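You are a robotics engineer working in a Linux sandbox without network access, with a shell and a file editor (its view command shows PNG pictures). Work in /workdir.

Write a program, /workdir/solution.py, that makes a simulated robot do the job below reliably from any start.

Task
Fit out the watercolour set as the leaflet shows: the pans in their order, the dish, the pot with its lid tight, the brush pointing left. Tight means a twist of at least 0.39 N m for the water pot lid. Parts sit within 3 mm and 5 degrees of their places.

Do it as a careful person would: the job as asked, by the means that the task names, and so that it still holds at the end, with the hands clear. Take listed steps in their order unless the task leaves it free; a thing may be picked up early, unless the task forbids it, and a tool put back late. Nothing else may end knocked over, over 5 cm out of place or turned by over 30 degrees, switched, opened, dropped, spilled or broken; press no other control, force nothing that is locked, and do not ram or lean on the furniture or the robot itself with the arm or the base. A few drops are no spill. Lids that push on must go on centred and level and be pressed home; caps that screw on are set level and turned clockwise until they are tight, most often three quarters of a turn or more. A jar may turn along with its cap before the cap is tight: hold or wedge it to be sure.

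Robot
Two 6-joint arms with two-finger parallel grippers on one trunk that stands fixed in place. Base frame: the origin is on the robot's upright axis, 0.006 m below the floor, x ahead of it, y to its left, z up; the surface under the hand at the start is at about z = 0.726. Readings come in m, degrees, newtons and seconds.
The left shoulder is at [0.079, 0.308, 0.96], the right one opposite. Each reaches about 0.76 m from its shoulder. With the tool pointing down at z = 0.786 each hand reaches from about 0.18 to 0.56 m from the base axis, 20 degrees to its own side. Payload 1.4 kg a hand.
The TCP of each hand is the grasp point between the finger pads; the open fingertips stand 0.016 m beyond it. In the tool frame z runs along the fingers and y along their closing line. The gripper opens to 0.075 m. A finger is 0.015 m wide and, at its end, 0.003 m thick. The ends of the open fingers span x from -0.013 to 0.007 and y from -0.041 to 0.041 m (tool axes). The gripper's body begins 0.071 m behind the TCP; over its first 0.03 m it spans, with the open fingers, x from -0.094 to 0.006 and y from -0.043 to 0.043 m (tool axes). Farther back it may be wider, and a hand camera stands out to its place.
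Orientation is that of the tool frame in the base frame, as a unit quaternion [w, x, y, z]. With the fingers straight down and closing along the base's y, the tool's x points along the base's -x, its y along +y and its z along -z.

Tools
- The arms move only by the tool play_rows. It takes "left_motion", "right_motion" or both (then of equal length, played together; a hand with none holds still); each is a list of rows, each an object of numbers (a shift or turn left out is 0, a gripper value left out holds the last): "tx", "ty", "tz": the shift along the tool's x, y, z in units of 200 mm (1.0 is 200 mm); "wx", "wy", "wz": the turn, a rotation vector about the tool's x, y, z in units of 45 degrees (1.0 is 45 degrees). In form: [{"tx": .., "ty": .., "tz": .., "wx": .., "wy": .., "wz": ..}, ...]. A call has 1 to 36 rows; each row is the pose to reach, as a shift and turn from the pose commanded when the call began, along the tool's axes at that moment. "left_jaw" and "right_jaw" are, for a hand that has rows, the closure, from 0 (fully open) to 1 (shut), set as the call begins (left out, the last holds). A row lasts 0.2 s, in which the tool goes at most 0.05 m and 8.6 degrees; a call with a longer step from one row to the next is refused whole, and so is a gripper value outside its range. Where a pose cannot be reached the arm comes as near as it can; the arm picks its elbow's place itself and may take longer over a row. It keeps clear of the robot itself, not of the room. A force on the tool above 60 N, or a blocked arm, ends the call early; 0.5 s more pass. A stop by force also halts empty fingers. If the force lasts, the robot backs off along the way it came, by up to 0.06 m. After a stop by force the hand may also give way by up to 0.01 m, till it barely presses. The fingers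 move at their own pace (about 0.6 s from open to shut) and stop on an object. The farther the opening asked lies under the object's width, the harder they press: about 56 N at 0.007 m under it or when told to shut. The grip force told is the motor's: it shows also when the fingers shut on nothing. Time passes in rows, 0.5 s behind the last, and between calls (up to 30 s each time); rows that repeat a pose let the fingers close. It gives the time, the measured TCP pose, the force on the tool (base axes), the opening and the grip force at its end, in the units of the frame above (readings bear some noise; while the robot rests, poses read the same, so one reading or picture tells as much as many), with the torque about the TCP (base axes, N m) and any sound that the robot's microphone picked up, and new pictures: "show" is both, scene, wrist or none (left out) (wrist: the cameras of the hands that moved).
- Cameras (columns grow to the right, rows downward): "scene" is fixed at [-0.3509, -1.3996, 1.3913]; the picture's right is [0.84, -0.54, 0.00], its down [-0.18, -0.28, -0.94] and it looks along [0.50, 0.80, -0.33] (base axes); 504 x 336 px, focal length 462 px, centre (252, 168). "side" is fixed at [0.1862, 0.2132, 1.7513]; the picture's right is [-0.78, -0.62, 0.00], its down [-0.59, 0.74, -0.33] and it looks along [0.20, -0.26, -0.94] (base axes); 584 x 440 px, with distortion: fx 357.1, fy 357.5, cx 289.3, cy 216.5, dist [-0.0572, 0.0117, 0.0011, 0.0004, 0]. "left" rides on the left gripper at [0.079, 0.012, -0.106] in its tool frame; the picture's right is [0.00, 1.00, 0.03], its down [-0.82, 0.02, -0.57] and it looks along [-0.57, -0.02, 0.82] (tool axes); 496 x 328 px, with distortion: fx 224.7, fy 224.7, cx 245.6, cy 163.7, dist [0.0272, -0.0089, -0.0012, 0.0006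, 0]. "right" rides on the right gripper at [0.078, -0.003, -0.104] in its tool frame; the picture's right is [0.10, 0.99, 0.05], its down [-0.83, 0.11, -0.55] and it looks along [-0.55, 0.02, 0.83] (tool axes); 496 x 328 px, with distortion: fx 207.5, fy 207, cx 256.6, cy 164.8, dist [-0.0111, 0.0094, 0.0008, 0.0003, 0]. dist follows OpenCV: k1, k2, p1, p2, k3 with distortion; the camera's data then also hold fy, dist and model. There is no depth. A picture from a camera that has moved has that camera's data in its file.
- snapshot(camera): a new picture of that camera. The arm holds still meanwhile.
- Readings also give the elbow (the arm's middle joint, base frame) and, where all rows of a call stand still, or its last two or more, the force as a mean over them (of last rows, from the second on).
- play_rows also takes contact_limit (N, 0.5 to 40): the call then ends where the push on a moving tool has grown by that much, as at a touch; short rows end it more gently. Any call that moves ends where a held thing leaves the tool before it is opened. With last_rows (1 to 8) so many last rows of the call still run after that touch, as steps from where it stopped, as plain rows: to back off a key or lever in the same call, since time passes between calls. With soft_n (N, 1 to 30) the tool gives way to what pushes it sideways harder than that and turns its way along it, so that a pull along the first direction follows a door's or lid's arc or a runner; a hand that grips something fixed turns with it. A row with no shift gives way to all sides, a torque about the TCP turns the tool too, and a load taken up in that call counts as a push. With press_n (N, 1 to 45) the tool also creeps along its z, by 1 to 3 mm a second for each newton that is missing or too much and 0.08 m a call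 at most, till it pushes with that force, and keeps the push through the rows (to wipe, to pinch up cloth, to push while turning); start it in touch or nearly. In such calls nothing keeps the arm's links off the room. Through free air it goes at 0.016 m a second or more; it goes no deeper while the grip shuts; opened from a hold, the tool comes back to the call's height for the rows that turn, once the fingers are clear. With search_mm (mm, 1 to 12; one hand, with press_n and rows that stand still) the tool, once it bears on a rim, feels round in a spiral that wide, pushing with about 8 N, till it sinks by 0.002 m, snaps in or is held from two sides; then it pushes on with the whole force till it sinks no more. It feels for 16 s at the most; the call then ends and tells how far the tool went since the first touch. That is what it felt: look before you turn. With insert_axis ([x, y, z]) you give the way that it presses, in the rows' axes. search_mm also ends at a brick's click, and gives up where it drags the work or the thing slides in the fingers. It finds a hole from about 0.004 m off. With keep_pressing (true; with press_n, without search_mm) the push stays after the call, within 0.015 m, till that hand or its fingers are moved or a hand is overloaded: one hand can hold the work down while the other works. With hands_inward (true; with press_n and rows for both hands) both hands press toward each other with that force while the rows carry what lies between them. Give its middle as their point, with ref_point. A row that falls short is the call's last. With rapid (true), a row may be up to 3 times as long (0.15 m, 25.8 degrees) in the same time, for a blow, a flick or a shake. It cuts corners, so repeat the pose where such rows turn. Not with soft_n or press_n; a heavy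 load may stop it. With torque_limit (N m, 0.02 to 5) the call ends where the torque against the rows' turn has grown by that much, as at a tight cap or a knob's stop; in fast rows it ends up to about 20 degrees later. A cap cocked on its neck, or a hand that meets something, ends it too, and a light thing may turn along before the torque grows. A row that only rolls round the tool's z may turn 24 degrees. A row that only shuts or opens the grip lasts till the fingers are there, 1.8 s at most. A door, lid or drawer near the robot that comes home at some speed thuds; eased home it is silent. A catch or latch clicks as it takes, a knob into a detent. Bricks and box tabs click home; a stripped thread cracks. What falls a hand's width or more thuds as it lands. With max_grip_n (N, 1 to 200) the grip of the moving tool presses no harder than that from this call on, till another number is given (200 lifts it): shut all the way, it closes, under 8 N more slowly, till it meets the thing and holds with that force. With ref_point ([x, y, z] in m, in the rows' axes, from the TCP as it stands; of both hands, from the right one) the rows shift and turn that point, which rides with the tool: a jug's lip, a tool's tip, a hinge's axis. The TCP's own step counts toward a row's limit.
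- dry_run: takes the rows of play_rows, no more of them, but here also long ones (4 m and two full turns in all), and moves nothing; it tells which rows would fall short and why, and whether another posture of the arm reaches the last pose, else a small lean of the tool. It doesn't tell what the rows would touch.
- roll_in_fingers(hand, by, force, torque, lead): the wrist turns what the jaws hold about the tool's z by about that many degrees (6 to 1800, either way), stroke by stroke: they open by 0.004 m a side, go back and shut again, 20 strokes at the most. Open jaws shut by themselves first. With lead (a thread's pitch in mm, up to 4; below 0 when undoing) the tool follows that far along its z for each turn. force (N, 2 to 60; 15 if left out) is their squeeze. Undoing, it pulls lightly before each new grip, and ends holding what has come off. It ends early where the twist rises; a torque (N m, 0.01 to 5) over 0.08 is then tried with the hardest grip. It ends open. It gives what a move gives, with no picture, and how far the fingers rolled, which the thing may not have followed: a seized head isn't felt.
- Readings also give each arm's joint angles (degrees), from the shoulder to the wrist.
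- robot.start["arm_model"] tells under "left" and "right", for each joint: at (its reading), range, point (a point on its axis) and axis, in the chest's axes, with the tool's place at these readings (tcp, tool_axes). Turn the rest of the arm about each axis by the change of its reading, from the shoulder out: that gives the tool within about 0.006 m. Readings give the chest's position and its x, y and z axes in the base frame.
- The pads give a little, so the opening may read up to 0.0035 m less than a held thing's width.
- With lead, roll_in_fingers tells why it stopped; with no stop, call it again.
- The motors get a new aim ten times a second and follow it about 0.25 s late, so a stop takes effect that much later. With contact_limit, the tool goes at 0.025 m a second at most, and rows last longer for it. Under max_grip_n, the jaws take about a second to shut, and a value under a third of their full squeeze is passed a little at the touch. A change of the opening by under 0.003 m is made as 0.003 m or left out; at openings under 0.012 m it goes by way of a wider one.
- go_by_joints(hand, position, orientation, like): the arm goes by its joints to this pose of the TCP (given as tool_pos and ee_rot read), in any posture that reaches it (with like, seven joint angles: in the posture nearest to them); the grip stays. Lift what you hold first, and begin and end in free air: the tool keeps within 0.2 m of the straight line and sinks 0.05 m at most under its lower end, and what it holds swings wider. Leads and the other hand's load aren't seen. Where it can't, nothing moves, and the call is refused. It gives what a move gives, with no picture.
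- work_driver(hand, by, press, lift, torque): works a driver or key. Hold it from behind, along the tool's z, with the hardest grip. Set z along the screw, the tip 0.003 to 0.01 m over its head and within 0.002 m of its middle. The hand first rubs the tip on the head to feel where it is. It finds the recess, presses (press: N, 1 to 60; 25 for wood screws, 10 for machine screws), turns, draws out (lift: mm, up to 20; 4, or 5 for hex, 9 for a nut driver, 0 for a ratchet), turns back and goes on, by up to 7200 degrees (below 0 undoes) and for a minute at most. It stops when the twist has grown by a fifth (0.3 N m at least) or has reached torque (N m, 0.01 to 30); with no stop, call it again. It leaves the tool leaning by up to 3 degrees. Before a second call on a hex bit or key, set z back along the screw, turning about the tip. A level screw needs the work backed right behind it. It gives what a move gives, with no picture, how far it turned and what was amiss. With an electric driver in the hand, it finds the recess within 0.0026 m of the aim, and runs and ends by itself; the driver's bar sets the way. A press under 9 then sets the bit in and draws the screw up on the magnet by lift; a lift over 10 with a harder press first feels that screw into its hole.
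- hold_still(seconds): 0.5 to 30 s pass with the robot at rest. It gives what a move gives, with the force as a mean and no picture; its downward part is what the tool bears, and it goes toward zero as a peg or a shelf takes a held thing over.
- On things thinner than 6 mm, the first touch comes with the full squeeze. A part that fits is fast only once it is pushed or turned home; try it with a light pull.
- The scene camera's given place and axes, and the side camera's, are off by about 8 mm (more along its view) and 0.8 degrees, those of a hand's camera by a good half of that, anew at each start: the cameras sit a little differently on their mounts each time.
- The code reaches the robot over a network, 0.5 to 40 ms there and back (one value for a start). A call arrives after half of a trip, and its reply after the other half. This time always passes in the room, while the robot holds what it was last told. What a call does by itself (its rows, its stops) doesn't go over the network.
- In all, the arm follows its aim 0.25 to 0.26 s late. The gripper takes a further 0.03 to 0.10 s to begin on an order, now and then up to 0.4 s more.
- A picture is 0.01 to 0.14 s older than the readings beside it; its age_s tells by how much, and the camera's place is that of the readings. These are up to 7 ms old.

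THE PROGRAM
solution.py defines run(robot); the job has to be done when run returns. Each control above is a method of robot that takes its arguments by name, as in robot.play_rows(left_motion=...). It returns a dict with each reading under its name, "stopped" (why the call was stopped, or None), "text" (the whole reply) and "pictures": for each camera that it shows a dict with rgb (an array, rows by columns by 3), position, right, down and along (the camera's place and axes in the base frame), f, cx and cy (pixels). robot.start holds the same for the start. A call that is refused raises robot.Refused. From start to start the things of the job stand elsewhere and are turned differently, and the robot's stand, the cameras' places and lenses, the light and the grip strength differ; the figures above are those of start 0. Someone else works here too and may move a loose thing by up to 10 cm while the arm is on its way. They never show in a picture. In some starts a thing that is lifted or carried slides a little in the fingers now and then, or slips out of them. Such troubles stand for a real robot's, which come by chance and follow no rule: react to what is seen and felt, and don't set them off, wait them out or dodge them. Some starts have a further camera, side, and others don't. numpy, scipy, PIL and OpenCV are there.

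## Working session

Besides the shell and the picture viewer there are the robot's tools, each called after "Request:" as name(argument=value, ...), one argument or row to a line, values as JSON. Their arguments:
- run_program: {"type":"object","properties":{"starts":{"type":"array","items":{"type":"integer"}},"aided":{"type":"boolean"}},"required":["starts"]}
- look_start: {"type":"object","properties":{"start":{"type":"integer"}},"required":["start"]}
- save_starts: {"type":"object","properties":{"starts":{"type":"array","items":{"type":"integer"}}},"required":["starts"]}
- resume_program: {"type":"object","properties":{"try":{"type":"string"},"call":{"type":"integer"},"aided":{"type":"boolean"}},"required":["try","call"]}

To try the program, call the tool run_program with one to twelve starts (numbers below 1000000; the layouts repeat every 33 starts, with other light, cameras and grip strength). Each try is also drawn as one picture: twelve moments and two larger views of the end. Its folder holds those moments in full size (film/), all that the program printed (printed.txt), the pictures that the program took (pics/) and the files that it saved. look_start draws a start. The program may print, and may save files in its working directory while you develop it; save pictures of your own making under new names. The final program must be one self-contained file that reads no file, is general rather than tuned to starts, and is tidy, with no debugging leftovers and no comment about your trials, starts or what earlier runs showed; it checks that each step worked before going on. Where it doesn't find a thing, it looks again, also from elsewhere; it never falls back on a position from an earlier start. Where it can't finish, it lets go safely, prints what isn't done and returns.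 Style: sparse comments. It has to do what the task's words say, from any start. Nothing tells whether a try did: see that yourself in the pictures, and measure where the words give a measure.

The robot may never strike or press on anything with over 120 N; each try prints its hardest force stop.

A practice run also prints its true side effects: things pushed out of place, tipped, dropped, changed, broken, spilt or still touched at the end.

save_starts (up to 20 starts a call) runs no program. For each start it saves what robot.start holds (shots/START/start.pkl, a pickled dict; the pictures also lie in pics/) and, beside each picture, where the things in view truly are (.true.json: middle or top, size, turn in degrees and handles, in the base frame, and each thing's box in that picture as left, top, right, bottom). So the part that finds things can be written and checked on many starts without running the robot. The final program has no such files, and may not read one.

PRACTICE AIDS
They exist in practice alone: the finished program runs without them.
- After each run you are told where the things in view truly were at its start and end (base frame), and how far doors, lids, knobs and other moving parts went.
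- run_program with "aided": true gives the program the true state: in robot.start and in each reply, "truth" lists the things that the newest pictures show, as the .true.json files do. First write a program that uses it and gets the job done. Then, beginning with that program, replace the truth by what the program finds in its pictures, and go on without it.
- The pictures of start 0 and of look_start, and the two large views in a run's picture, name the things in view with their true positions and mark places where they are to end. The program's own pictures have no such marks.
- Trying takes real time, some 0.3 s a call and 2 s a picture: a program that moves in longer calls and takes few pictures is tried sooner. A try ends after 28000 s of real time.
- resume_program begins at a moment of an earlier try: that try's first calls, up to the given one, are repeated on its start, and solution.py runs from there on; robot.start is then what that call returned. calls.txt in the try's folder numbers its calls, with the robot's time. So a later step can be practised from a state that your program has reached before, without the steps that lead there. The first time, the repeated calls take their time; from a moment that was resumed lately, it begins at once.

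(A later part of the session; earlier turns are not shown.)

```bash
cd /workdir/dev && ls -la . src && wc -l src/*.py && cat src/10_geom.py src/20_kin.py src/30_edges.py
```

```text
.:
total 18108
drwxr-xr-x 3 agent agent    4096 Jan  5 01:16 .
drwxr-xr-x 7 agent agent    4096 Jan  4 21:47 ..
-rw-r--r-- 1 agent agent  118177 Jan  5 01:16 a.png
-rw-r--r-- 1 agent agent  192328 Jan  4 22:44 arm.pkl
-rw-r--r-- 1 agent agent  472676 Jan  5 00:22 b.png
-rw-r--r-- 1 agent agent    1602 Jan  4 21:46 base0.py
-rw-r--r-- 1 agent agent 2984267 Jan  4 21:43 c.png
-rw-r--r-- 1 agent agent     713 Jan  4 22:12 cal.py
-rw-r--r-- 1 agent agent    8693 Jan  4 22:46 calib.pkl
-rw-r--r-- 1 agent agent    2549 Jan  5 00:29 dbg.py
-rw-r--r-- 1 agent agent 6589238 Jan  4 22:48 deta.pkl
-rw-r--r-- 1 agent agent 6136863 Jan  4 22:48 detb.pkl
-rw-r--r-- 1 agent agent     278 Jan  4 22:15 ed.py
-rw-r--r-- 1 agent agent    2173 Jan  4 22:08 errmodel.py
-rw-r--r-- 1 agent agent    5225 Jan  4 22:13 exp1.py
-rw-r--r-- 1 agent agent    2982 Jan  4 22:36 exp2.py
-rw-r--r-- 1 agent agent    1257 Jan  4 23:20 exp3.py
-rw-r--r-- 1 agent agent     911 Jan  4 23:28 exp4.py
-rw-r--r-- 1 agent agent    1668 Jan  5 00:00 exp5.py
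-rw-r--r-- 1 agent agent    2609 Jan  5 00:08 exp6.py
-rw-r--r-- 1 agent agent     196 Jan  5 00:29 exp7.py
-rw-r--r-- 1 agent agent    1064 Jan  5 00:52 exp8.py
-rw-r--r-- 1 agent agent    2634 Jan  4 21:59 fingerfit.py
-rw-r--r-- 1 agent agent    1434 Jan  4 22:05 hf2.py
-rw-r--r-- 1 agent agent     763 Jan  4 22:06 holderfit.py
-rw-r--r-- 1 agent agent    5129 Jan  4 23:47 m.py
-rw-r--r-- 1 agent agent    1976 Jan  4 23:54 old_shapes.txt
-rw-r--r-- 1 agent agent 1888617 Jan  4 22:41 pans.pkl
-rw-r--r-- 1 agent agent    2115 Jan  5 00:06 shapecal.py
-rw-r--r-- 1 agent agent     667 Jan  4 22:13 show.py
drwxr-xr-x 2 agent agent    4096 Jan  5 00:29 src
-rw-r--r-- 1 agent agent     678 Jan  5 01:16 sv.py
-rw-r--r-- 1 agent agent     355 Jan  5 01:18 t.py
-rw-r--r-- 1 agent agent    1448 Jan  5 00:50 t2.py
-rw-r--r-- 1 agent agent     421 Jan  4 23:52 t3.py
-rw-r--r-- 1 agent agent     966 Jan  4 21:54 t_kin.py
-rw-r--r-- 1 agent agent     645 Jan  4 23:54 tdet.py
-rw-r--r-- 1 agent agent    1254 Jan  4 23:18 tplan.py
-rw-r--r-- 1 agent agent    1455 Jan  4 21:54 x1.py

src:
total 116
drwxr-xr-x 2 agent agent  4096 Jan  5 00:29 .
drwxr-xr-x 3 agent agent  4096 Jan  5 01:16 ..
-rw-r--r-- 1 agent agent  4768 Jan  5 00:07 10_geom.py
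-rw-r--r-- 1 agent agent  2848 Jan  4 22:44 20_kin.py
-rw-r--r-- 1 agent agent  7361 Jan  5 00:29 30_edges.py
-rw-r--r-- 1 agent agent  7214 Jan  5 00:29 40_shapes.py
-rw-r--r-- 1 agent agent  9341 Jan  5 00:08 50_detect.py
-rw-r--r-- 1 agent agent 11852 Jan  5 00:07 60_hand.py
-rw-r--r-- 1 agent agent  6918 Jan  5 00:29 65_parts.py
-rw-r--r-- 1 agent agent 13453 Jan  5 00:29 70_bench.py
-rw-r--r-- 1 agent agent  4673 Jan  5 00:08 80_plan.py
-rw-r--r-- 1 agent agent  9505 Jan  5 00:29 85_handle.py
-rw-r--r-- 1 agent agent  7207 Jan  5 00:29 88_lid.py
-rw-r--r-- 1 agent agent  2557 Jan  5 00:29 90_job.py
  163 src/10_geom.py
   57 src/20_kin.py
  140 src/30_edges.py
  154 src/40_shapes.py
  182 src/50_detect.py
  233 src/60_hand.py
  168 src/65_parts.py
  246 src/70_bench.py
   81 src/80_plan.py
  192 src/85_handle.py
  132 src/88_lid.py
   67 src/90_job.py
 1815 total
import contextlib
import functools
import itertools
import re

import cv2
import numpy as np
from scipy.linalg import block_diag
from scipy.optimize import least_squares, linear_sum_assignment

MM = 1e-3
DEG = np.pi / 180
EX, EY, EZ = np.eye(3)


# ---------------------------------------------------------------- geometry

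def unit(v):
    v = np.asarray(v, float)
    return v / np.maximum(np.linalg.norm(v, axis=-1, keepdims=True), 1e-12)


def norm(v):
    return np.linalg.norm(v, axis=-1)


def wrap(a, period=2 * np.pi):
    return (a + period / 2) % period - period / 2


def rot(v):
    return cv2.Rodrigues(np.asarray(v, float))[0]


def rotvec(R):
    return cv2.Rodrigues(np.ascontiguousarray(R[:3, :3]))[0].ravel()


def pose(R=None, p=(0, 0, 0)):
    T = np.eye(4)
    if R is not None:
        T[:3, :3] = R[:3, :3]
    T[:3, 3] = p
    return T


def spread(mm, degrees):
    return np.r_[np.ones(3) * mm * MM, np.ones(3) * degrees * DEG]


def squared(R):
    u, _, vt = np.linalg.svd(np.asarray(R, float)[:3, :3])
    return u @ vt


def shift(*p):
    return pose(None, np.ravel(p))


def turn(v):
    return pose(rot(v))


def inv(T):
    return pose(T[:3, :3].T, -T[:3, :3].T @ T[:3, 3])


def apply(T, P):
    return np.asarray(P, float) @ T[:3, :3].T + T[:3, 3]


def nudge(T, d):
    """Shift by d[:3] and turn by d[3:] about the frame's own origin, in the parent's axes."""
    return pose(rot(d[3:6]) @ T[:3, :3], T[:3, 3] + d[:3])


def gap_between(A, B):
    """The nudge that takes A to B."""
    return np.r_[B[:3, 3] - A[:3, 3], rotvec(B[:3, :3] @ A[:3, :3].T)]


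def heading(T):
    return np.arctan2(T[1, 0], T[0, 0])


def swing(a, b):
    """The shortest turn that takes direction a to direction b."""
    c = np.cross(a, b)
    return rot(unit(c) * np.arctan2(norm(c), np.dot(a, b)))


def levelled(T):
    return pose(swing(T[:3, 2], EZ) @ T[:3, :3], T[:3, 3])


def slope(T):
    return np.arccos(np.clip(T[2, 2], -1, 1))


def from_quaternion(q):
    q = unit(q)
    return rot(unit(q[1:]) * 2 * np.arctan2(norm(q[1:]), q[0]))


def to_quaternion(T):
    v = rotvec(T)
    return np.r_[np.cos(norm(v) / 2), unit(v) * np.sin(norm(v) / 2)]


class View:
    """One picture with its lens and its pose T in the base frame."""

    def __init__(self, pic):
        self.rgb = np.ascontiguousarray(pic["rgb"][..., :3], np.uint8)
        self.h, self.w = self.rgb.shape[:2]
        self.f = np.array([pic["f"], pic.get("fy", pic["f"])], float)
        self.c = np.array([pic["cx"], pic["cy"]], float) - 0.5
        self.dist = np.array(pic.get("dist", np.zeros(5)), float)
        self.T = pose(squared(np.column_stack([pic["right"], pic["down"], pic["along"]])), pic["position"])
        self.free = np.ones((self.h, self.w), np.uint8)
        self.white = np.percentile(self.rgb[::3, ::3].mean(2), 98)
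        self.soft = cv2.GaussianBlur(self.rgb.astype(np.float32), (0, 0), 0.6)

    def lens(self, C):
        z = np.maximum(C[..., 2], 1e-3)
        x, y = np.clip(C[..., 0] / z, -2.2, 2.2), np.clip(C[..., 1] / z, -2.2, 2.2)
        k1, k2, p1, p2, k3 = self.dist
        r = np.minimum(x * x + y * y, 2.6)
        g = 1 + r * (k1 + r * (k2 + r * k3))
        return np.stack([x * g + 2 * p1 * x * y + p2 * (r + 2 * x * x),
                         y * g + 2 * p2 * x * y + p1 * (r + 2 * y * y)], -1) * self.f + self.c

    def project(self, P):
        return self.lens(apply(inv(self.T), P))

    def rays(self, uv):
        uv = np.asarray(uv, float)
        C = np.concatenate([(uv - self.c) / self.f, np.ones(uv.shape[:-1] + (1,))], -1)
        for _ in range(12):
            C[..., :2] += 0.8 * (uv - self.lens(C)) / self.f
        return C @ self.T[:3, :3].T

    def on_plane(self, uv, z):
        d = self.rays(uv)
        return self.T[:3, 3] + d * ((z - self.T[2, 3]) / np.minimum(d[..., 2:], -1e-3))

    def sees(self, uv, margin=2):
        u, v = np.rint(uv[..., 0]).astype(int), np.rint(uv[..., 1]).astype(int)
        inside = (u >= margin) & (u < self.w - margin) & (v >= margin) & (v < self.h - margin)
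        return inside & (self.free[np.clip(v, 0, self.h - 1), np.clip(u, 0, self.w - 1)] > 0)

    def sample(self, uv, image=None):
        grid = np.asarray(uv, np.float32)
        image = self.soft if image is None else image
        out = cv2.remap(image, grid if grid.ndim == 3 else grid[None], None, cv2.INTER_LINEAR,
                        borderMode=cv2.BORDER_REPLICATE)
        return out if grid.ndim == 3 else out[0]

    def plan(self, T, xs, ys):
        """The picture laid onto the xy plane of frame T (rows along y), and where it is valid."""
        X, Y = np.meshgrid(xs, ys)
        uv = self.project(apply(T, np.stack([X, Y, 0 * X], -1)))
        return self.sample(uv), self.sees(uv)
# ---------------------------------------------------------------- kinematics

DOWN = np.diag([-1.0, 1.0, -1.0])


class Chain:
    """Base yaw, three parallel pitch joints, wrist yaw and wrist roll."""

    def __init__(self, model, chest):
        self.used = [i for i, a in enumerate(model["axis"]) if norm(a) > 0.5]
        pick = lambda key: np.array(model[key], float)[self.used]
        self.at, self.limits = pick("at") * DEG, pick("range") * DEG
        self.points, self.axes = apply(chest, pick("point")), unit(pick("axis") @ chest[:3, :3].T)
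        self.tool = chest @ pose(squared(model["tool_axes"]).T, model["tcp"])
        square = self.at.copy()
        square[4] = self.limits[4].mean()
        self.tool, self.points, self.axes = self.walk(square)
        self.at = square
        a, p = self.axes, self.points
        self.wrist = p[4] + a[4] * np.dot(p[5] - p[4], a[4])
        self.wrist_in_tool = apply(inv(self.tool), self.wrist)
        self.outward = np.cross(a[1], EZ)
        self.base = p[0]

    def walk(self, q):
        T, points, axes = np.eye(4), [], []
        for p, a, d in zip(self.points, self.axes, q - self.at):
            points.append(apply(T, p))
            axes.append(T[:3, :3] @ a)
            R = rot(a * d)
            T = T @ pose(R, p - R @ p)
        return T @ self.tool, np.array(points), np.array(axes)

    def solve(self, T):
        """Joint angles for the pose, and the room (radians) to the nearest limit; below 0 it is out of reach."""
        a, p = self.axes, self.points
        wrist = apply(T, self.wrist_in_tool) - p[0]
        yaw = wrap(np.arctan2(wrist[1], wrist[0]) - np.arctan2(self.outward[1], self.outward[0]))
        back = rot(-yaw * EZ)
        frame = np.column_stack([self.outward, a[1], EZ])
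        flat = lambda v: complex(v @ frame[:, 0], -v @ EZ)
        R = back @ T[:3, :3] @ self.tool[:3, :3].T
        v = R @ a[5]
        d5 = np.arcsin(np.clip(v @ a[1], -1, 1)) * np.sign(np.cross(a[4], a[5]) @ a[1])
        pitch = np.angle(flat(v) / flat(a[5]))
        rest = rot(-a[4] * d5) @ rot(-a[1] * pitch) @ R @ a[4]
        d6 = np.arctan2(np.cross(a[4], rest) @ a[5], a[4] @ rest)
        goal = flat(back @ wrist + p[0] - p[1]) - flat(self.wrist - p[3]) * np.exp(1j * pitch)
        upper, fore = flat(p[2] - p[1]), flat(p[3] - p[2])
        stretch = (abs(goal) ** 2 - abs(upper) ** 2 - abs(fore) ** 2) / (2 * abs(upper) * abs(fore))
        bend = np.arccos(np.clip(stretch, -1, 1))
        d3 = bend - np.angle(fore / upper)
        d2 = np.angle(goal / (upper + fore * np.exp(1j * d3)))
        q = self.at + np.array([yaw * np.sign(a[0][2]), d2, d3, pitch - d2 - d3, d5, d6])
        q[[0, 3, 5]] = wrap(q[[0, 3, 5]])
        room = min(np.min(q - self.limits[:, 0]), np.min(self.limits[:, 1] - q))
        return q, min(room, 1.5 * (0.99 - stretch))
# ---------------------------------------------------------------- edge fitting
# An edge model has one row per sample: point, tangent, direction to the inner side,
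# the change of colour on going inward (zero: any), and a label.

DARKER, LIGHTER, ANY = -np.ones(3) / 3, np.ones(3) / 3, np.zeros(3)
BLEED = 0.5  # Blur moves an edge toward its darker side, by about this many pixels at full contrast.


def edges(points, tangent, inward, change, label=0):
    out = np.zeros((len(points), 13))
    out[:, :3], out[:, 3:6], out[:, 6:9], out[:, 9:12], out[:, 12] = points, tangent, inward, change, label
    return out


def line(a, b, inward, change, step, label=0, trim=0.0):
    a, b = np.asarray(a, float), np.asarray(b, float)
    along, length = unit(b - a), norm(b - a) - 2 * trim
    n = max(1, int(round(length / step)))
    return edges(a + np.outer(trim + (np.arange(n) + 0.5) / n * length, along), along, inward, change, label)


def ring(centre, radius, change, n=36, label=0):
    a = np.arange(n) * 2 * np.pi / n
    out = np.column_stack([np.cos(a), np.sin(a), 0 * a])
    return edges(np.asarray(centre) + radius * out, np.cross(EZ, out), -out, change, label)


def rectangle(centre, hx, hy, change, step, label=0, trim=0.0):
    corners = np.asarray(centre) + np.array([[hx, hy, 0], [-hx, hy, 0], [-hx, -hy, 0], [hx, -hy, 0]])
    return np.vstack([line(corners[i], corners[(i + 1) % 4], inward, change, step, label, trim)
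                      for i, inward in enumerate((-EY, EX, EY, -EX))])


def facing(model, eye):
    """How squarely an upright outer wall at each sample faces the eye (below 0: away from it)."""
    return -np.sum(model[:, 6:9] * unit(eye - model[:, :3]), 1)


def scaled(model, k):
    model = np.vstack(model) if isinstance(model, list) else model.copy()
    model[:, :3] *= k
    return model


def drawn(view, model, T):
    """Where the samples fall in the picture, their normals there, and which can be seen."""
    C = inv(view.T) @ T
    P = apply(C, model[:, :3])
    uv = view.lens(P)
    along = unit(view.lens(P + 1e-4 * model[:, 3:6] @ C[:3, :3].T) - uv)
    inward = view.lens(P + 1e-4 * model[:, 6:9] @ C[:3, :3].T) - uv
    normal = along[:, ::-1] * [1, -1]
    normal *= np.where(np.sum(normal * inward, 1) < 0, -1, 1)[:, None]
    return uv, normal, view.sees(uv, 3) & (P[:, 2] > 0.03)


def find_edges(view, model, T, reach):
    """For each sample the likeliest edge along its normal, with that edge's strength and its step in brightness."""
    uv, normal, seen = drawn(view, model, T)
    steps = np.arange(-np.ceil(2 * reach) - 2, np.ceil(2 * reach) + 3) / 2
    grid = uv[:, None] + steps[:, None] * normal[:, None]
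    side = normal[:, None, ::-1] * [1, -1]
    colour = sum(view.sample(grid + k * side) for k in (-1, 0, 1)) / 3
    change, steps = colour[:, 2:] - colour[:, :-2], steps[1:-1]
    response = np.where(model[:, 9:12].any(1)[:, None], np.einsum("nkc,nc->nk", change, model[:, 9:12]),
                        norm(change) / 1.7)
    response /= colour.mean((1, 2))[:, None] + 30
    left, mid, right = response[:, :-2], response[:, 1:-1], response[:, 2:]
    peaks = np.where((mid >= left) & (mid > right), np.maximum(mid, 0), 0)
    k = np.argmax(peaks * np.exp(-0.5 * (steps[1:-1] / (0.7 * reach)) ** 2), 1)
    i = np.arange(len(k))
    bend = np.minimum(left[i, k] - 2 * mid[i, k] + right[i, k], -1e-6)
    offset = steps[1:-1][k] + np.clip(0.25 * (left[i, k] - right[i, k]) / bend, -0.5, 0.5)
    target = uv + offset[:, None] * normal
    outer, inner = [view.sample(target + d * normal).mean(1) + 5 for d in (-1.5, 1.5)]
    return target, normal, peaks[i, k] * seen, (inner - outer) / (inner + outer), seen


def sweep(view, model, T, moves):
    """How well the model matches the picture when shifted by each of the moves."""
    uv, normal, seen = drawn(view, model, T)
    near = (np.abs(uv - view.c) < [view.w * 0.62, view.h * 0.62]).all(1)
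    near &= np.cumsum(near) % max(1, near.sum() // 130) == 0
    if near.sum() < 5:
        return np.zeros(len(moves))
    model, normal = model[near], normal[near]
    if not hasattr(view, "slopes"):
        soft = cv2.GaussianBlur(view.soft, (0, 0), 0.8)
        level = cv2.blur(soft.mean(2), (7, 7))[..., None] + 30
        view.slopes = [cv2.Sobel(soft, cv2.CV_32F, *d) / 8 / level for d in ((1, 0), (0, 1))]
    uv = view.project(apply(T, model[:, :3])[None] + moves[:, None])
    change = sum(view.sample(uv, view.slopes[k]) * normal[:, k, None].astype(np.float32) for k in (0, 1))
    response = np.where(model[:, 9:12].any(1), np.einsum("mnc,nc->mn", change, model[:, 9:12]), norm(change) / 2.5)
    return (np.tanh(response / 0.06) * view.sees(uv)).mean(1)


class Fit:
    def __init__(self, T, support=0.0, count=0, closeness=0.0, data=None):
        self.T, self.support, self.count, self.closeness, self.data = T, support, count, closeness, data


def fit_pose(view, shape, T, sigma, search=0.0, turns=(0,), reaches=(3, 2, 1.5), plane=np.eye(4)):
    """Fit shape(eye), an edge model, to the picture; sigma tells how far its pose may lie from T, in T's axes."""
    prior, axes = T, block_diag(T[:3, :3], T[:3, :3], 1)
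    model_at = lambda T: shape(apply(inv(T), view.T[:3, 3]))
    if search:
        model = model_at(T)
        seen = drawn(view, model, T)[2]
        middle = apply(T, model[seen, :3].mean(0)) if seen.any() else T[:3, 3]
        step = max(1.5 * norm(middle - view.T[:3, 3]) / view.f[0], search / 16)
        span = np.arange(-np.ceil(search / step), np.ceil(search / step) + 1) * step
        moves = np.array([(x, y) for x in span for y in span if np.hypot(x, y) <= search + step / 2]) @ plane[:3, :2].T
        best = -np.inf
        for start in [shift(middle) @ turn(EZ * a) @ shift(-middle) @ T for a in turns]:
            score = sweep(view, model_at(start), start, moves) - 0.02 * (norm(moves) / search) ** 2
            if score.max() > best:
                best, T = score.max(), shift(moves[score.argmax()]) @ start
    weight_prior, bleed = axes / np.r_[sigma, 0.1] ** 2 @ axes.T, BLEED
    for reach in reaches:
        model = model_at(T)
        target, normal, strength, contrast, seen = find_edges(view, model, T, reach)
        good = strength > 0.012
        if good.sum() < 8:
            return Fit(T)
        P, normal, target, contrast = model[good, :3], normal[good], target[good], contrast[good]
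        trust = np.minimum(strength[good] / 0.07, 1.0)
        for _ in range(4):
            W = apply(T, P)
            now = view.project(W)
            error = np.sum((target - now) * normal, 1) + bleed * contrast
            J = np.column_stack([np.sum((view.project(W + 1e-5 * e) - now) * normal, 1) for e in np.eye(3)]) / 1e-5
            J = np.hstack([J, np.cross(W - T[:3, 3], J), -contrast[:, None]])
            w = trust / (1 + (error / (0.35 * reach)) ** 2) / 0.6 ** 2
            d = np.linalg.solve(J.T @ (J * w[:, None]) + weight_prior,
                                J.T @ (w * error) - weight_prior @ np.r_[gap_between(prior, T), bleed - BLEED])
            T, bleed = nudge(T, d), bleed + d[6]
        error = error - J @ d
    agree = (np.abs(error) < 0.9) & (trust > 0.3)
    closeness = np.exp(-2 * error[agree] ** 2).sum() / seen.sum()
    return Fit(T, agree.sum() / seen.sum(), int(agree.sum()), closeness, (model[good], target, error, trust))
```

```bash
cd /workdir/dev && cat src/40_shapes.py src/50_detect.py
```

```text
# ---------------------------------------------------------------- shapes (mm, at scale 1)

FINGER_OUTER = np.array([[6.3, 2.3, 16], [6.4, 3.4, 10], [6.7, 5.07, 0], [6.85, 6.23, -8], [7, 7.75, -14],
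                         [7.2, 12.24, -25], [7.5, 17.33, -38], [7.7, 21, -48], [7.7, 22, -64]])
FINGER_INNER = np.array([[6.3, 0, 16], [-5.4, 0, 16], [-9.4, 0, 12], [-19.6, 0, 0], [-28.2, 0, -14],
                         [-37.4, 0, -28], [-60, 0, -45], [-95, 0, -52]])

HOLDER_X, HOLDER_Y, HOLDER_Z = 135.0, 84.75, 21.0
POCKET_PITCH, POCKET_X, POCKET_Y, POCKET_ROW = 31.87, 14.0, 21.72, 50.15
DISH_SEAT, DISH_SEAT_R = (-53.1, -17.4), 26.7
POT_SEAT, POT_SEAT_R = (53.1, -17.4), 21.8
CRADLE_XS, CRADLE_Y, CRADLE_Z = (-27.1, 65.7), -68.55, 13.5


def finger_outlines(gap):
    for side in (-1, 1):
        yield side, *[(part + [0, gap / 2 / MM, 0]) * [1, side, 1] for part in (FINGER_OUTER, FINGER_INNER)]


def finger_shape(gap):
    parts = []
    for side, outer, inner in finger_outlines(gap):
        parts += [line(outer[i], outer[i + 1], -side * EY, DARKER, norm(outer[i] - outer[i + 1]) / 5) for i in range(6)]
        parts += [line(inner[i], inner[i + 1], side * EY, DARKER, norm(inner[i] - inner[i + 1]) / 4) for i in range(5)]
        parts.append(edges([(outer[0] + inner[0]) / 2] * 4, EY, -EZ, DARKER))
    return scaled(parts, MM)


def blank(view, points, margin=2):
    """Mark the part of the picture that these points cover as hidden."""
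    hull = cv2.convexHull(np.rint(view.project(points)).astype(np.int32))
    cv2.fillConvexPoly(view.free, hull, 0)
    cv2.polylines(view.free, [hull], True, 0, 2 * margin)


def blank_gripper(view, tool, gap):
    for _, outer, inner in finger_outlines(gap):
        blank(view, apply(tool, np.vstack([outer[:5], inner]) * MM))
        blank(view, apply(tool, np.vstack([outer[4:], inner[4:]]) * MM))
    wide = gap / 2 / MM + 26
    blank(view, apply(tool, np.array(list(itertools.product((-90, 8), (-wide, wide), (-63, -95)))) * MM))


def pocket_middle(i):
    return np.array([(i - 3.5) * POCKET_PITCH, POCKET_ROW, 0])


def holder_shape(eye, k):
    """The holder's frame lies in its top face, with the pockets toward +y and the dish toward -x."""
    top = rectangle((0, 0, 0), HOLDER_X, HOLDER_Y, ANY, 5, 20, 3)
    wall = facing(top, eye / k)
    foot = top[wall > 0.03]
    foot[:, 2], foot[:, 9:12], foot[:, 12] = -HOLDER_Z, DARKER, 21
    top[wall > 0, 9:12] = LIGHTER
    parts = [top[(wall < -0.02) | (wall > 0.25)], foot]
    parts += [rectangle(pocket_middle(i), POCKET_X, POCKET_Y, DARKER, 5, i, 3) for i in range(8)]
    parts += [ring((*DISH_SEAT, 0), DISH_SEAT_R, DARKER, 36, 8), ring((*POT_SEAT, 0), POT_SEAT_R, DARKER, 36, 9)]
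    return scaled(parts, k)


WHITER, TEALER = np.array([0.25, 0.2, 0.55]), np.array([-1.0, 0.3, 0.6])
PAN_X, PAN_Y, PAN_Z = 13.52, 21.22, 13.6
DISH_R, DISH_Z = 26.04, 17.36
LID_R, LID_Z = 21.6, 12.53
POT_R, POT_Z, JAR_Z = 21.22, 48.2, 52.0
DISH_PROFILE = np.array([[0.5, DISH_R], [16.5, 25.8]])  # depth under the top, radius
LID_PROFILE = np.array([[0.3, LID_R], [LID_Z, LID_R]])
POT_PROFILE = np.array([[0.1, 17.8], [8, 17], [17, POT_R], [45, 21]])
FOOT_PROFILE = np.array([[0, 19.6], [1.6, 21], [30, POT_R]])
BRUSH_R = 5.55
BRUSH_PROFILE = np.array([[-96.4, 0.2], [-88, 4.2], [-80, 5.4], [-72, 5.9], [-65.5, 4.7], [-34.4, 4.95], [10, 5.5],
                          [45, 5.2], [70, 4.55], [96.4, 2.4]])
BOARD_X, BOARD_Y, BOARD_Z = 125.0, 337.5, 8.8


def paint_shape(eye, k, ink):
    paint = rectangle((0, 0, 0), 11.52, 19.38, ink, 1.6, 0, 1.5)
    paint[facing(paint, eye / k) > 0, 2] = -0.3
    return scaled(paint, k)


def pan_shape(eye, k, ink):
    shell = rectangle((0, 0, -0.3), PAN_X, PAN_Y, WHITER, 2.2, 1, 2)
    wall = facing(shell, eye / k)
    shell[wall > 0.05, :3] += 0.3 * shell[wall > 0.05, 6:9] - 12.45 * EZ
    parts = [shell[wall > -0.45]]
    for sx, sy in itertools.product((-1, 1), repeat=2):
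        shows_side, shows_end = sx * eye[0] > PAN_X * k, sy * eye[1] > PAN_Y * k
        if shows_side != shows_end:
            parts.append(line((sx * PAN_X, sy * PAN_Y, 0), (sx * (PAN_X - 0.3), sy * (PAN_Y - 0.3), -13),
                              -sy * EY if shows_side else -sx * EX, WHITER, 1.6, 2, 1.5))
    return np.vstack([paint_shape(eye, k, ink), scaled(parts, k)])


def silhouette(profile, eye, change, label=0, n=72):
    """The outline of a turned body, as seen from somewhere above it."""
    depth = np.linspace(profile[0, 0], profile[-1, 0], 40)
    radius = np.interp(depth, *profile.T)
    out = ring((0, 0, 0), 1, ANY, 180)[np.arange(181) % 180, :3]
    i = np.argmax((radius - (out @ eye)[:, None]) / (max(eye[2], 1) + depth), 1)
    P = out * radius[i, None] - np.outer(depth[i], EZ)
    walked = np.r_[0, np.cumsum(norm(np.cross(np.diff(P, axis=0), unit(eye))))]
    at = lambda t: np.column_stack([np.interp((np.arange(n) + t) / n * walked[-1], walked, c) for c in P.T])
    return edges(at(0.5), unit(at(1) - at(0)), -unit(at(0.5) * [1, 1, 0]), change, label)


def dish_shape(eye, k):
    lip = ring((0, 0, -0.5), 25.86, WHITER, 60)
    return scaled([ring((0, 0, -0.5), 22.9, -WHITER, 60), lip[facing(lip, eye / k) > 0.2],
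                   silhouette(DISH_PROFILE, eye / k, WHITER)], k)


def lid_shape(eye, k, change=DARKER):
    return scaled(silhouette(LID_PROFILE, eye / k, change), k)


def pot_shape(eye, k):
    """The glaze mirrors the ground near the foot, so only the lip and the sides are of use."""
    body, mouth = silhouette(POT_PROFILE, eye / k, TEALER, 1, 84), ring((0, 0, 0), 14.88, DARKER, 48)
    wall = facing(mouth, eye / k)
    return scaled([mouth, ring((0, 0, -0.1), 17.87, TEALER, 48, 1)[wall < -0.25],
                   ring((0, 0, 0), 17.55, LIGHTER, 48, 1)[wall > 0.3], body[np.abs(body[:, 2] + 28) < 11]], k)


def jar_shape(eye, k):
    down = (JAR_Z - POT_Z) * EZ
    body = silhouette(POT_PROFILE, eye / k + down, TEALER, 1, 84)
    return np.vstack([lid_shape(eye, k, ANY), scaled(body[np.abs(body[:, 2] + 32) < 8] - np.r_[down, np.zeros(10)], k)])


def foot_shape(eye, k):
    """The pot seen from below, in a frame that lies in its bottom and points down."""
    body = silhouette(FOOT_PROFILE, eye / k, TEALER, 0, 96)
    return scaled(body[body[:, 2] > -29], k)


def brush_shape(eye, k):
    """The brush's x runs from the hair to the end of the handle."""
    toward, red = unit(eye * [0, 1, 1]), (0.5, -0.9, -0.1)
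    across = np.cross(EX, toward)
    parts = []
    for xs, change, label in ((np.arange(-32, 94, 3.0), red, 0), (np.arange(-92, -67, 3.0), DARKER, 1)):
        radius = np.interp(xs, *BRUSH_PROFILE.T)
        parts += [edges(np.outer(xs, EX) + np.outer(radius * side, across), EX, -side * across, change, label)
                  for side in (-1, 1)]
    for a in np.linspace(-0.8, 0.8, 7):
        out = np.cos(a) * toward + np.sin(a) * across
        for x, radius, inward, change in ((-34.4, 5, EX, red), (-65.5, 4.7, -EX, DARKER), (96.2, 1, -EX, red)):
            parts.append(edges([x * EX + radius * out], np.cross(EX, out), inward, change, 2))
    return scaled(parts, k)


def board_shape(eye, k):
    return scaled(rectangle((0, 0, 0), BOARD_X, BOARD_Y, (0.8, 0.1, 0.1), 8, 0, 5), k)
# ---------------------------------------------------------------- finding things

TABLE_X, TABLE_Y = np.arange(0.05, 0.9, 6 * MM), np.arange(-0.7, 0.7, 6 * MM)


def redness(image):
    return np.log((image[..., 0] + 8) / (image[..., 1] + 8))


def refine_holder(view, T, k, shape):
    """Pull the outline onto the picture from far off, then try the inner edges both ways round."""
    def outline(eye):
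        model = holder_shape(eye, k)
        model = model[(model[:, 12] == 21) | (model[:, 12] == 20) & ~model[:, 9:12].any(1)]
        model[:, 9:12] = (0.55, -1.0, 0.0)
        return model

    loose = spread(30, 5)
    T = fit_pose(view, outline, T, loose / 4, reaches=(14, 10, 7, 5)).T
    fits = [fit_pose(view, shape, T @ turn(EZ * a), loose, 8 * MM, reaches=(4, 3, 3, 2, 1.5)) for a in (0, np.pi)]
    return max(fits, key=lambda fit: fit.support)


def whole_holder(fit, seats=(8, 9)):
    """The empty round seats have to agree, or the fit could be a pocket off."""
    if fit.support < 0.68 or fit.count < 150:
        return False
    model, _, error, trust = fit.data
    return all(np.sum((model[:, 12] == seat) & (np.abs(error) < 0.9) & (trust > 0.3)) >= 12 for seat in seats)


def find_slabs(evidence, z, half):
    """Poses of a rectangle that covers the evidence, one for each direction, the best first."""
    cell = TABLE_X[1] - TABLE_X[0]
    n = int(norm(half) / cell) + 6
    X, Y = np.meshgrid(*[np.arange(-n, n + 1) * cell] * 2)
    found = []
    for a in np.arange(-90, 90, 4) * DEG:
        out = np.maximum(np.abs(X * np.cos(a) + Y * np.sin(a)) - half[0], np.abs(Y * np.cos(a) - X * np.sin(a)) - half[1])
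        kernel = (out < 0) - 1.0 * ((out > 8 * MM) & (out < 32 * MM))
        score = cv2.filter2D(evidence.astype(np.float32), -1, kernel.astype(np.float32), borderType=cv2.BORDER_CONSTANT)
        i, j = np.unravel_index(score.argmax(), score.shape)
        found.append((score[i, j] / np.abs(kernel).sum(), pose(rot(EZ * a), (TABLE_X[j], TABLE_Y[i], z))))
    return [T for score, T in sorted(found, key=lambda f: -f[0]) if score > 0.22]


def find_holder(view, z, k, shape, seats):
    image, valid = view.plan(shift(0, 0, z), TABLE_X, TABLE_Y)
    if valid.sum() < 500:
        return None
    red, light = redness(image), image.mean(2)
    pale = np.median(red[valid & (light >= np.percentile(light[valid], 92))])
    brown = np.clip((red - np.clip(pale, -0.05, 0.12) - 0.11) / 0.08, -1, 1) * valid
    fits = (refine_holder(view, T, k, shape) for T in find_slabs(brown, z, np.array([HOLDER_X, HOLDER_Y]) * k)[:3])
    return next((fit for fit in fits if whole_holder(fit, seats)), None)


def find_board(views, z, k):
    votes, count = 0, 0
    for view in views:
        image, valid = view.plan(shift(0, 0, z), TABLE_X, TABLE_Y)
        red, light = redness(image), image.mean(2)
        pale = (red > -0.1) & (red < 0.3) & (light > 0.72 * np.percentile(light * valid, 98))
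        votes, count = votes + valid * (1.0 * pale - (red < -0.13)), count + valid
    return next(iter(find_slabs(votes / (count + 1), z, np.array([BOARD_X, BOARD_Y]) * k)), None)


def board_rays(view, board, k):
    """A few lines of sight (camera axes) that graze the board's edges, each with its edge sample."""
    fit = fit_pose(view, lambda eye: board_shape(eye, k), board, np.r_[[6 * MM] * 3, [0.6 * DEG] * 3],
                   reaches=(12, 8, 5, 3, 2))
    if fit.count < 15:
        return []
    model, target, error, trust = fit.data
    out = []
    for inward in (EX, -EX, EY, -EY):
        good = np.flatnonzero((model[:, 6:9] @ inward > 0.5) & (np.abs(error) < 0.6) & (trust > 0.6))
        for i in good[[1, -2]] if len(good) > 9 else ():
            out.append((view.rays(target[i]) @ view.T[:3, :3], model[i, :3] / k, model[i, 3:6]))
    return out


def spots(view, model, plane, xs, ys, yaws, least, count):
    """The best places of a flat edge model in the picture laid onto a plane."""
    image, valid = view.plan(plane, xs, ys)
    change, cell = model[0, 9:12], xs[1] - xs[0]
    grey = cv2.GaussianBlur(image @ change.astype(np.float32), (0, 0), 0.7)
    level = cv2.blur(image.mean(2), (7, 7)) + 30
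    gx, gy = [cv2.Sobel(grey, cv2.CV_32F, *d) / 8 / level * valid for d in ((1, 0), (0, 1))]
    size = np.sqrt(gx * gx + gy * gy + 0.012 ** 2)
    pad = int(norm(model[:, :2]).max() / cell) + 2
    maps = [np.pad(cv2.dilate(np.maximum((gx * float(np.cos(a)) + gy * float(np.sin(a))) / size, 0) ** 4, None), pad)
            for a in np.arange(24) * 15 * DEG]
    scores = np.zeros((len(yaws),) + grey.shape, np.float32)
    for score, yaw in zip(scores, yaws):
        R = rot(EZ * yaw)
        for row in model[::max(1, len(model) // 32)]:
            x, y = np.rint(R[:2] @ row[:3] / cell).astype(int) + pad
            normal = R @ row[6:9] * np.sign(row[9:12] @ change)
            score += maps[round(np.arctan2(normal[1], normal[0]) / (15 * DEG)) % 24][y:y + len(ys), x:x + len(xs)]
    best = scores.max(0) / len(model[::max(1, len(model) // 32)])
    peaks = np.argwhere((best >= cv2.dilate(best, np.ones((15, 15)))) & (best > least))
    return [plane @ pose(rot(EZ * yaws[scores[:, i, j].argmax()]), (xs[j], ys[i], 0))
            for i, j in sorted(peaks, key=lambda p: -best[tuple(p)])[:count]]


def colours_at(view, T, points):
    uv = view.project(apply(T, points[:, :3]))
    return view.sample(uv)[view.sees(uv) | (view.sees(uv).sum() < 9)]


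def looks_like_pan(view, T, k):
    paint = colours_at(view, T, rectangle((0, 0, 0), 6, 13, ANY, 3) * k)
    rim = colours_at(view, T, rectangle((0, 0, 0), PAN_X - 0.5, PAN_Y - 0.5, ANY, 3) * k).min(1)
    return paint.std(0).mean() < 0.05 * view.white and np.percentile(rim, 65) > 0.5 * view.white


def looks_like_dish(view, T, k):
    glaze = colours_at(view, T, np.vstack([ring((0, 0, 0), r, ANY, 16) for r in (6, 15, 24)]) * k)
    return np.percentile(glaze.min(1), 15) > 0.4 * view.white and np.median(glaze.min(1) / glaze.max(1)) > 0.74


def looks_like_pot(view, T, k):
    red, green, blue = np.median(colours_at(view, T, np.vstack([ring((0, 0, z), 10, ANY, 16) for z in (0, -20)]) * k), 0)
    return min(green, blue) > 1.25 * red + 4 and 0.65 < (blue + 3) / (green + 3) < 1.5


def looks_like_lid(view, T, k):
    top = colours_at(view, T, np.vstack([ring((0, 0, 0), r, ANY, 16) for r in (6, 15)]) * k)
    return top.std(0).mean() < 0.05 * view.white and np.ptp(top.mean(0)) < 0.3 * top.mean() + 6


def looks_like_brush(view, T, k):
    handle, hair = [redness(colours_at(view, T, line(a * EX, b * EX, EY, ANY, 4) * k)) for a, b in ((-28, 80), (-85, -40))]
    return np.percentile(handle, 20) > max(0.25, np.median(hair))


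PAINTS = {"yellow": (1.0, 0.92, 0.38), "orange": (0.98, 0.62, 0.3), "red": (0.88, 0.22, 0.24),
          "purple": (0.6, 0.28, 0.74), "blue": (0.22, 0.4, 0.82), "green": (0.3, 0.7, 0.35),
          "brown": (0.58, 0.34, 0.23), "black": (0.25, 0.25, 0.25)}


def paint_costs(tints):
    """How unlike each paint (rows) each of the tints (columns) is. A tint is a colour divided by white."""
    def features(c):
        chroma = c - c.mean(1, keepdims=True)
        return np.hstack([chroma / (norm(chroma)[:, None] + 0.1), c])
    return norm(features(np.array(list(PAINTS.values())))[:, None] - features(np.array(tints))) ** 2


def tint_of(view, T, k):
    paint = np.median(colours_at(view, T, rectangle((0, 0, 0), 6, 13, ANY, 3) * k), 0)
    return paint / view.hand.white


def sightings(view, part, ground, k):
    """Fits of all that looks like this part, standing on ground of about that height."""
    middle = view.on_plane((view.c[0], 0.4 * view.h), ground + part.top * k)
    span = np.arange(-180, 181) * np.clip(norm(middle - view.T[:3, 3]) / 200, 0.8 * MM, 1.6 * MM)
    flat = part.outline(EZ, k)
    yaws = np.arange(0, part.period, 3.5 / max(part.half)) if part.period else [0.0]
    found = []
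    for T in spots(view, flat[flat[:, 12] == 0], shift(middle), span, span, yaws, 0.45, part.tries):
        fits = [fit_pose(view, lambda eye: part.outline(eye, k), start, np.r_[[8 * MM] * 3, 7 * DEG, 7 * DEG, 10 * DEG],
                         search=max(part.half) * k / 4) for start in part.mistakes(T, k)]
        found += [fit for fit in fits if fit.count > 0.62 * len(flat) and fit.support > 0.72 and part.check(view, fit.T, k)]
    return found


def read_panel(view, sheet):
    """The tints of the eight pans in the leaflet's view from above, left to right, if the picture shows it."""
    xs, ys = np.arange(-0.3, 0.42, 2.5 * MM), np.arange(-0.03, 0.3, 2.5 * MM)
    for k in (0.36 * MM, 0.33 * MM, 0.39 * MM):
        frame = scaled(rectangle((0, 0, 0), HOLDER_X, HOLDER_Y, DARKER, 9, 0, 6), k)
        for T in spots(view, frame, sheet, xs, ys, np.array([-4, 0, 4]) * DEG, 0.55, 4):
            fit = fit_pose(view, lambda eye: frame, T, np.r_[[20 * MM] * 3, [8 * DEG] * 3], reaches=(5, 3, 2, 1.5))
            pans = np.array([pocket_middle(i) for i in range(8)])
            uv = view.project(apply(fit.T, np.vstack([pans, [(*DISH_SEAT, 0), (*POT_SEAT, 0), (0, 0, 0)]]) * k))
            light = view.sample(uv).mean(1)
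            if fit.count > 0.8 * len(frame) and view.sees(uv).all() and light[8] > 1.6 * max(light[9:]):
                return np.mean([colours_at(view, fit.T, (pans + y * EY) * k) for y in (-8, 0, 8)], 0) / light[8]
    return None
```

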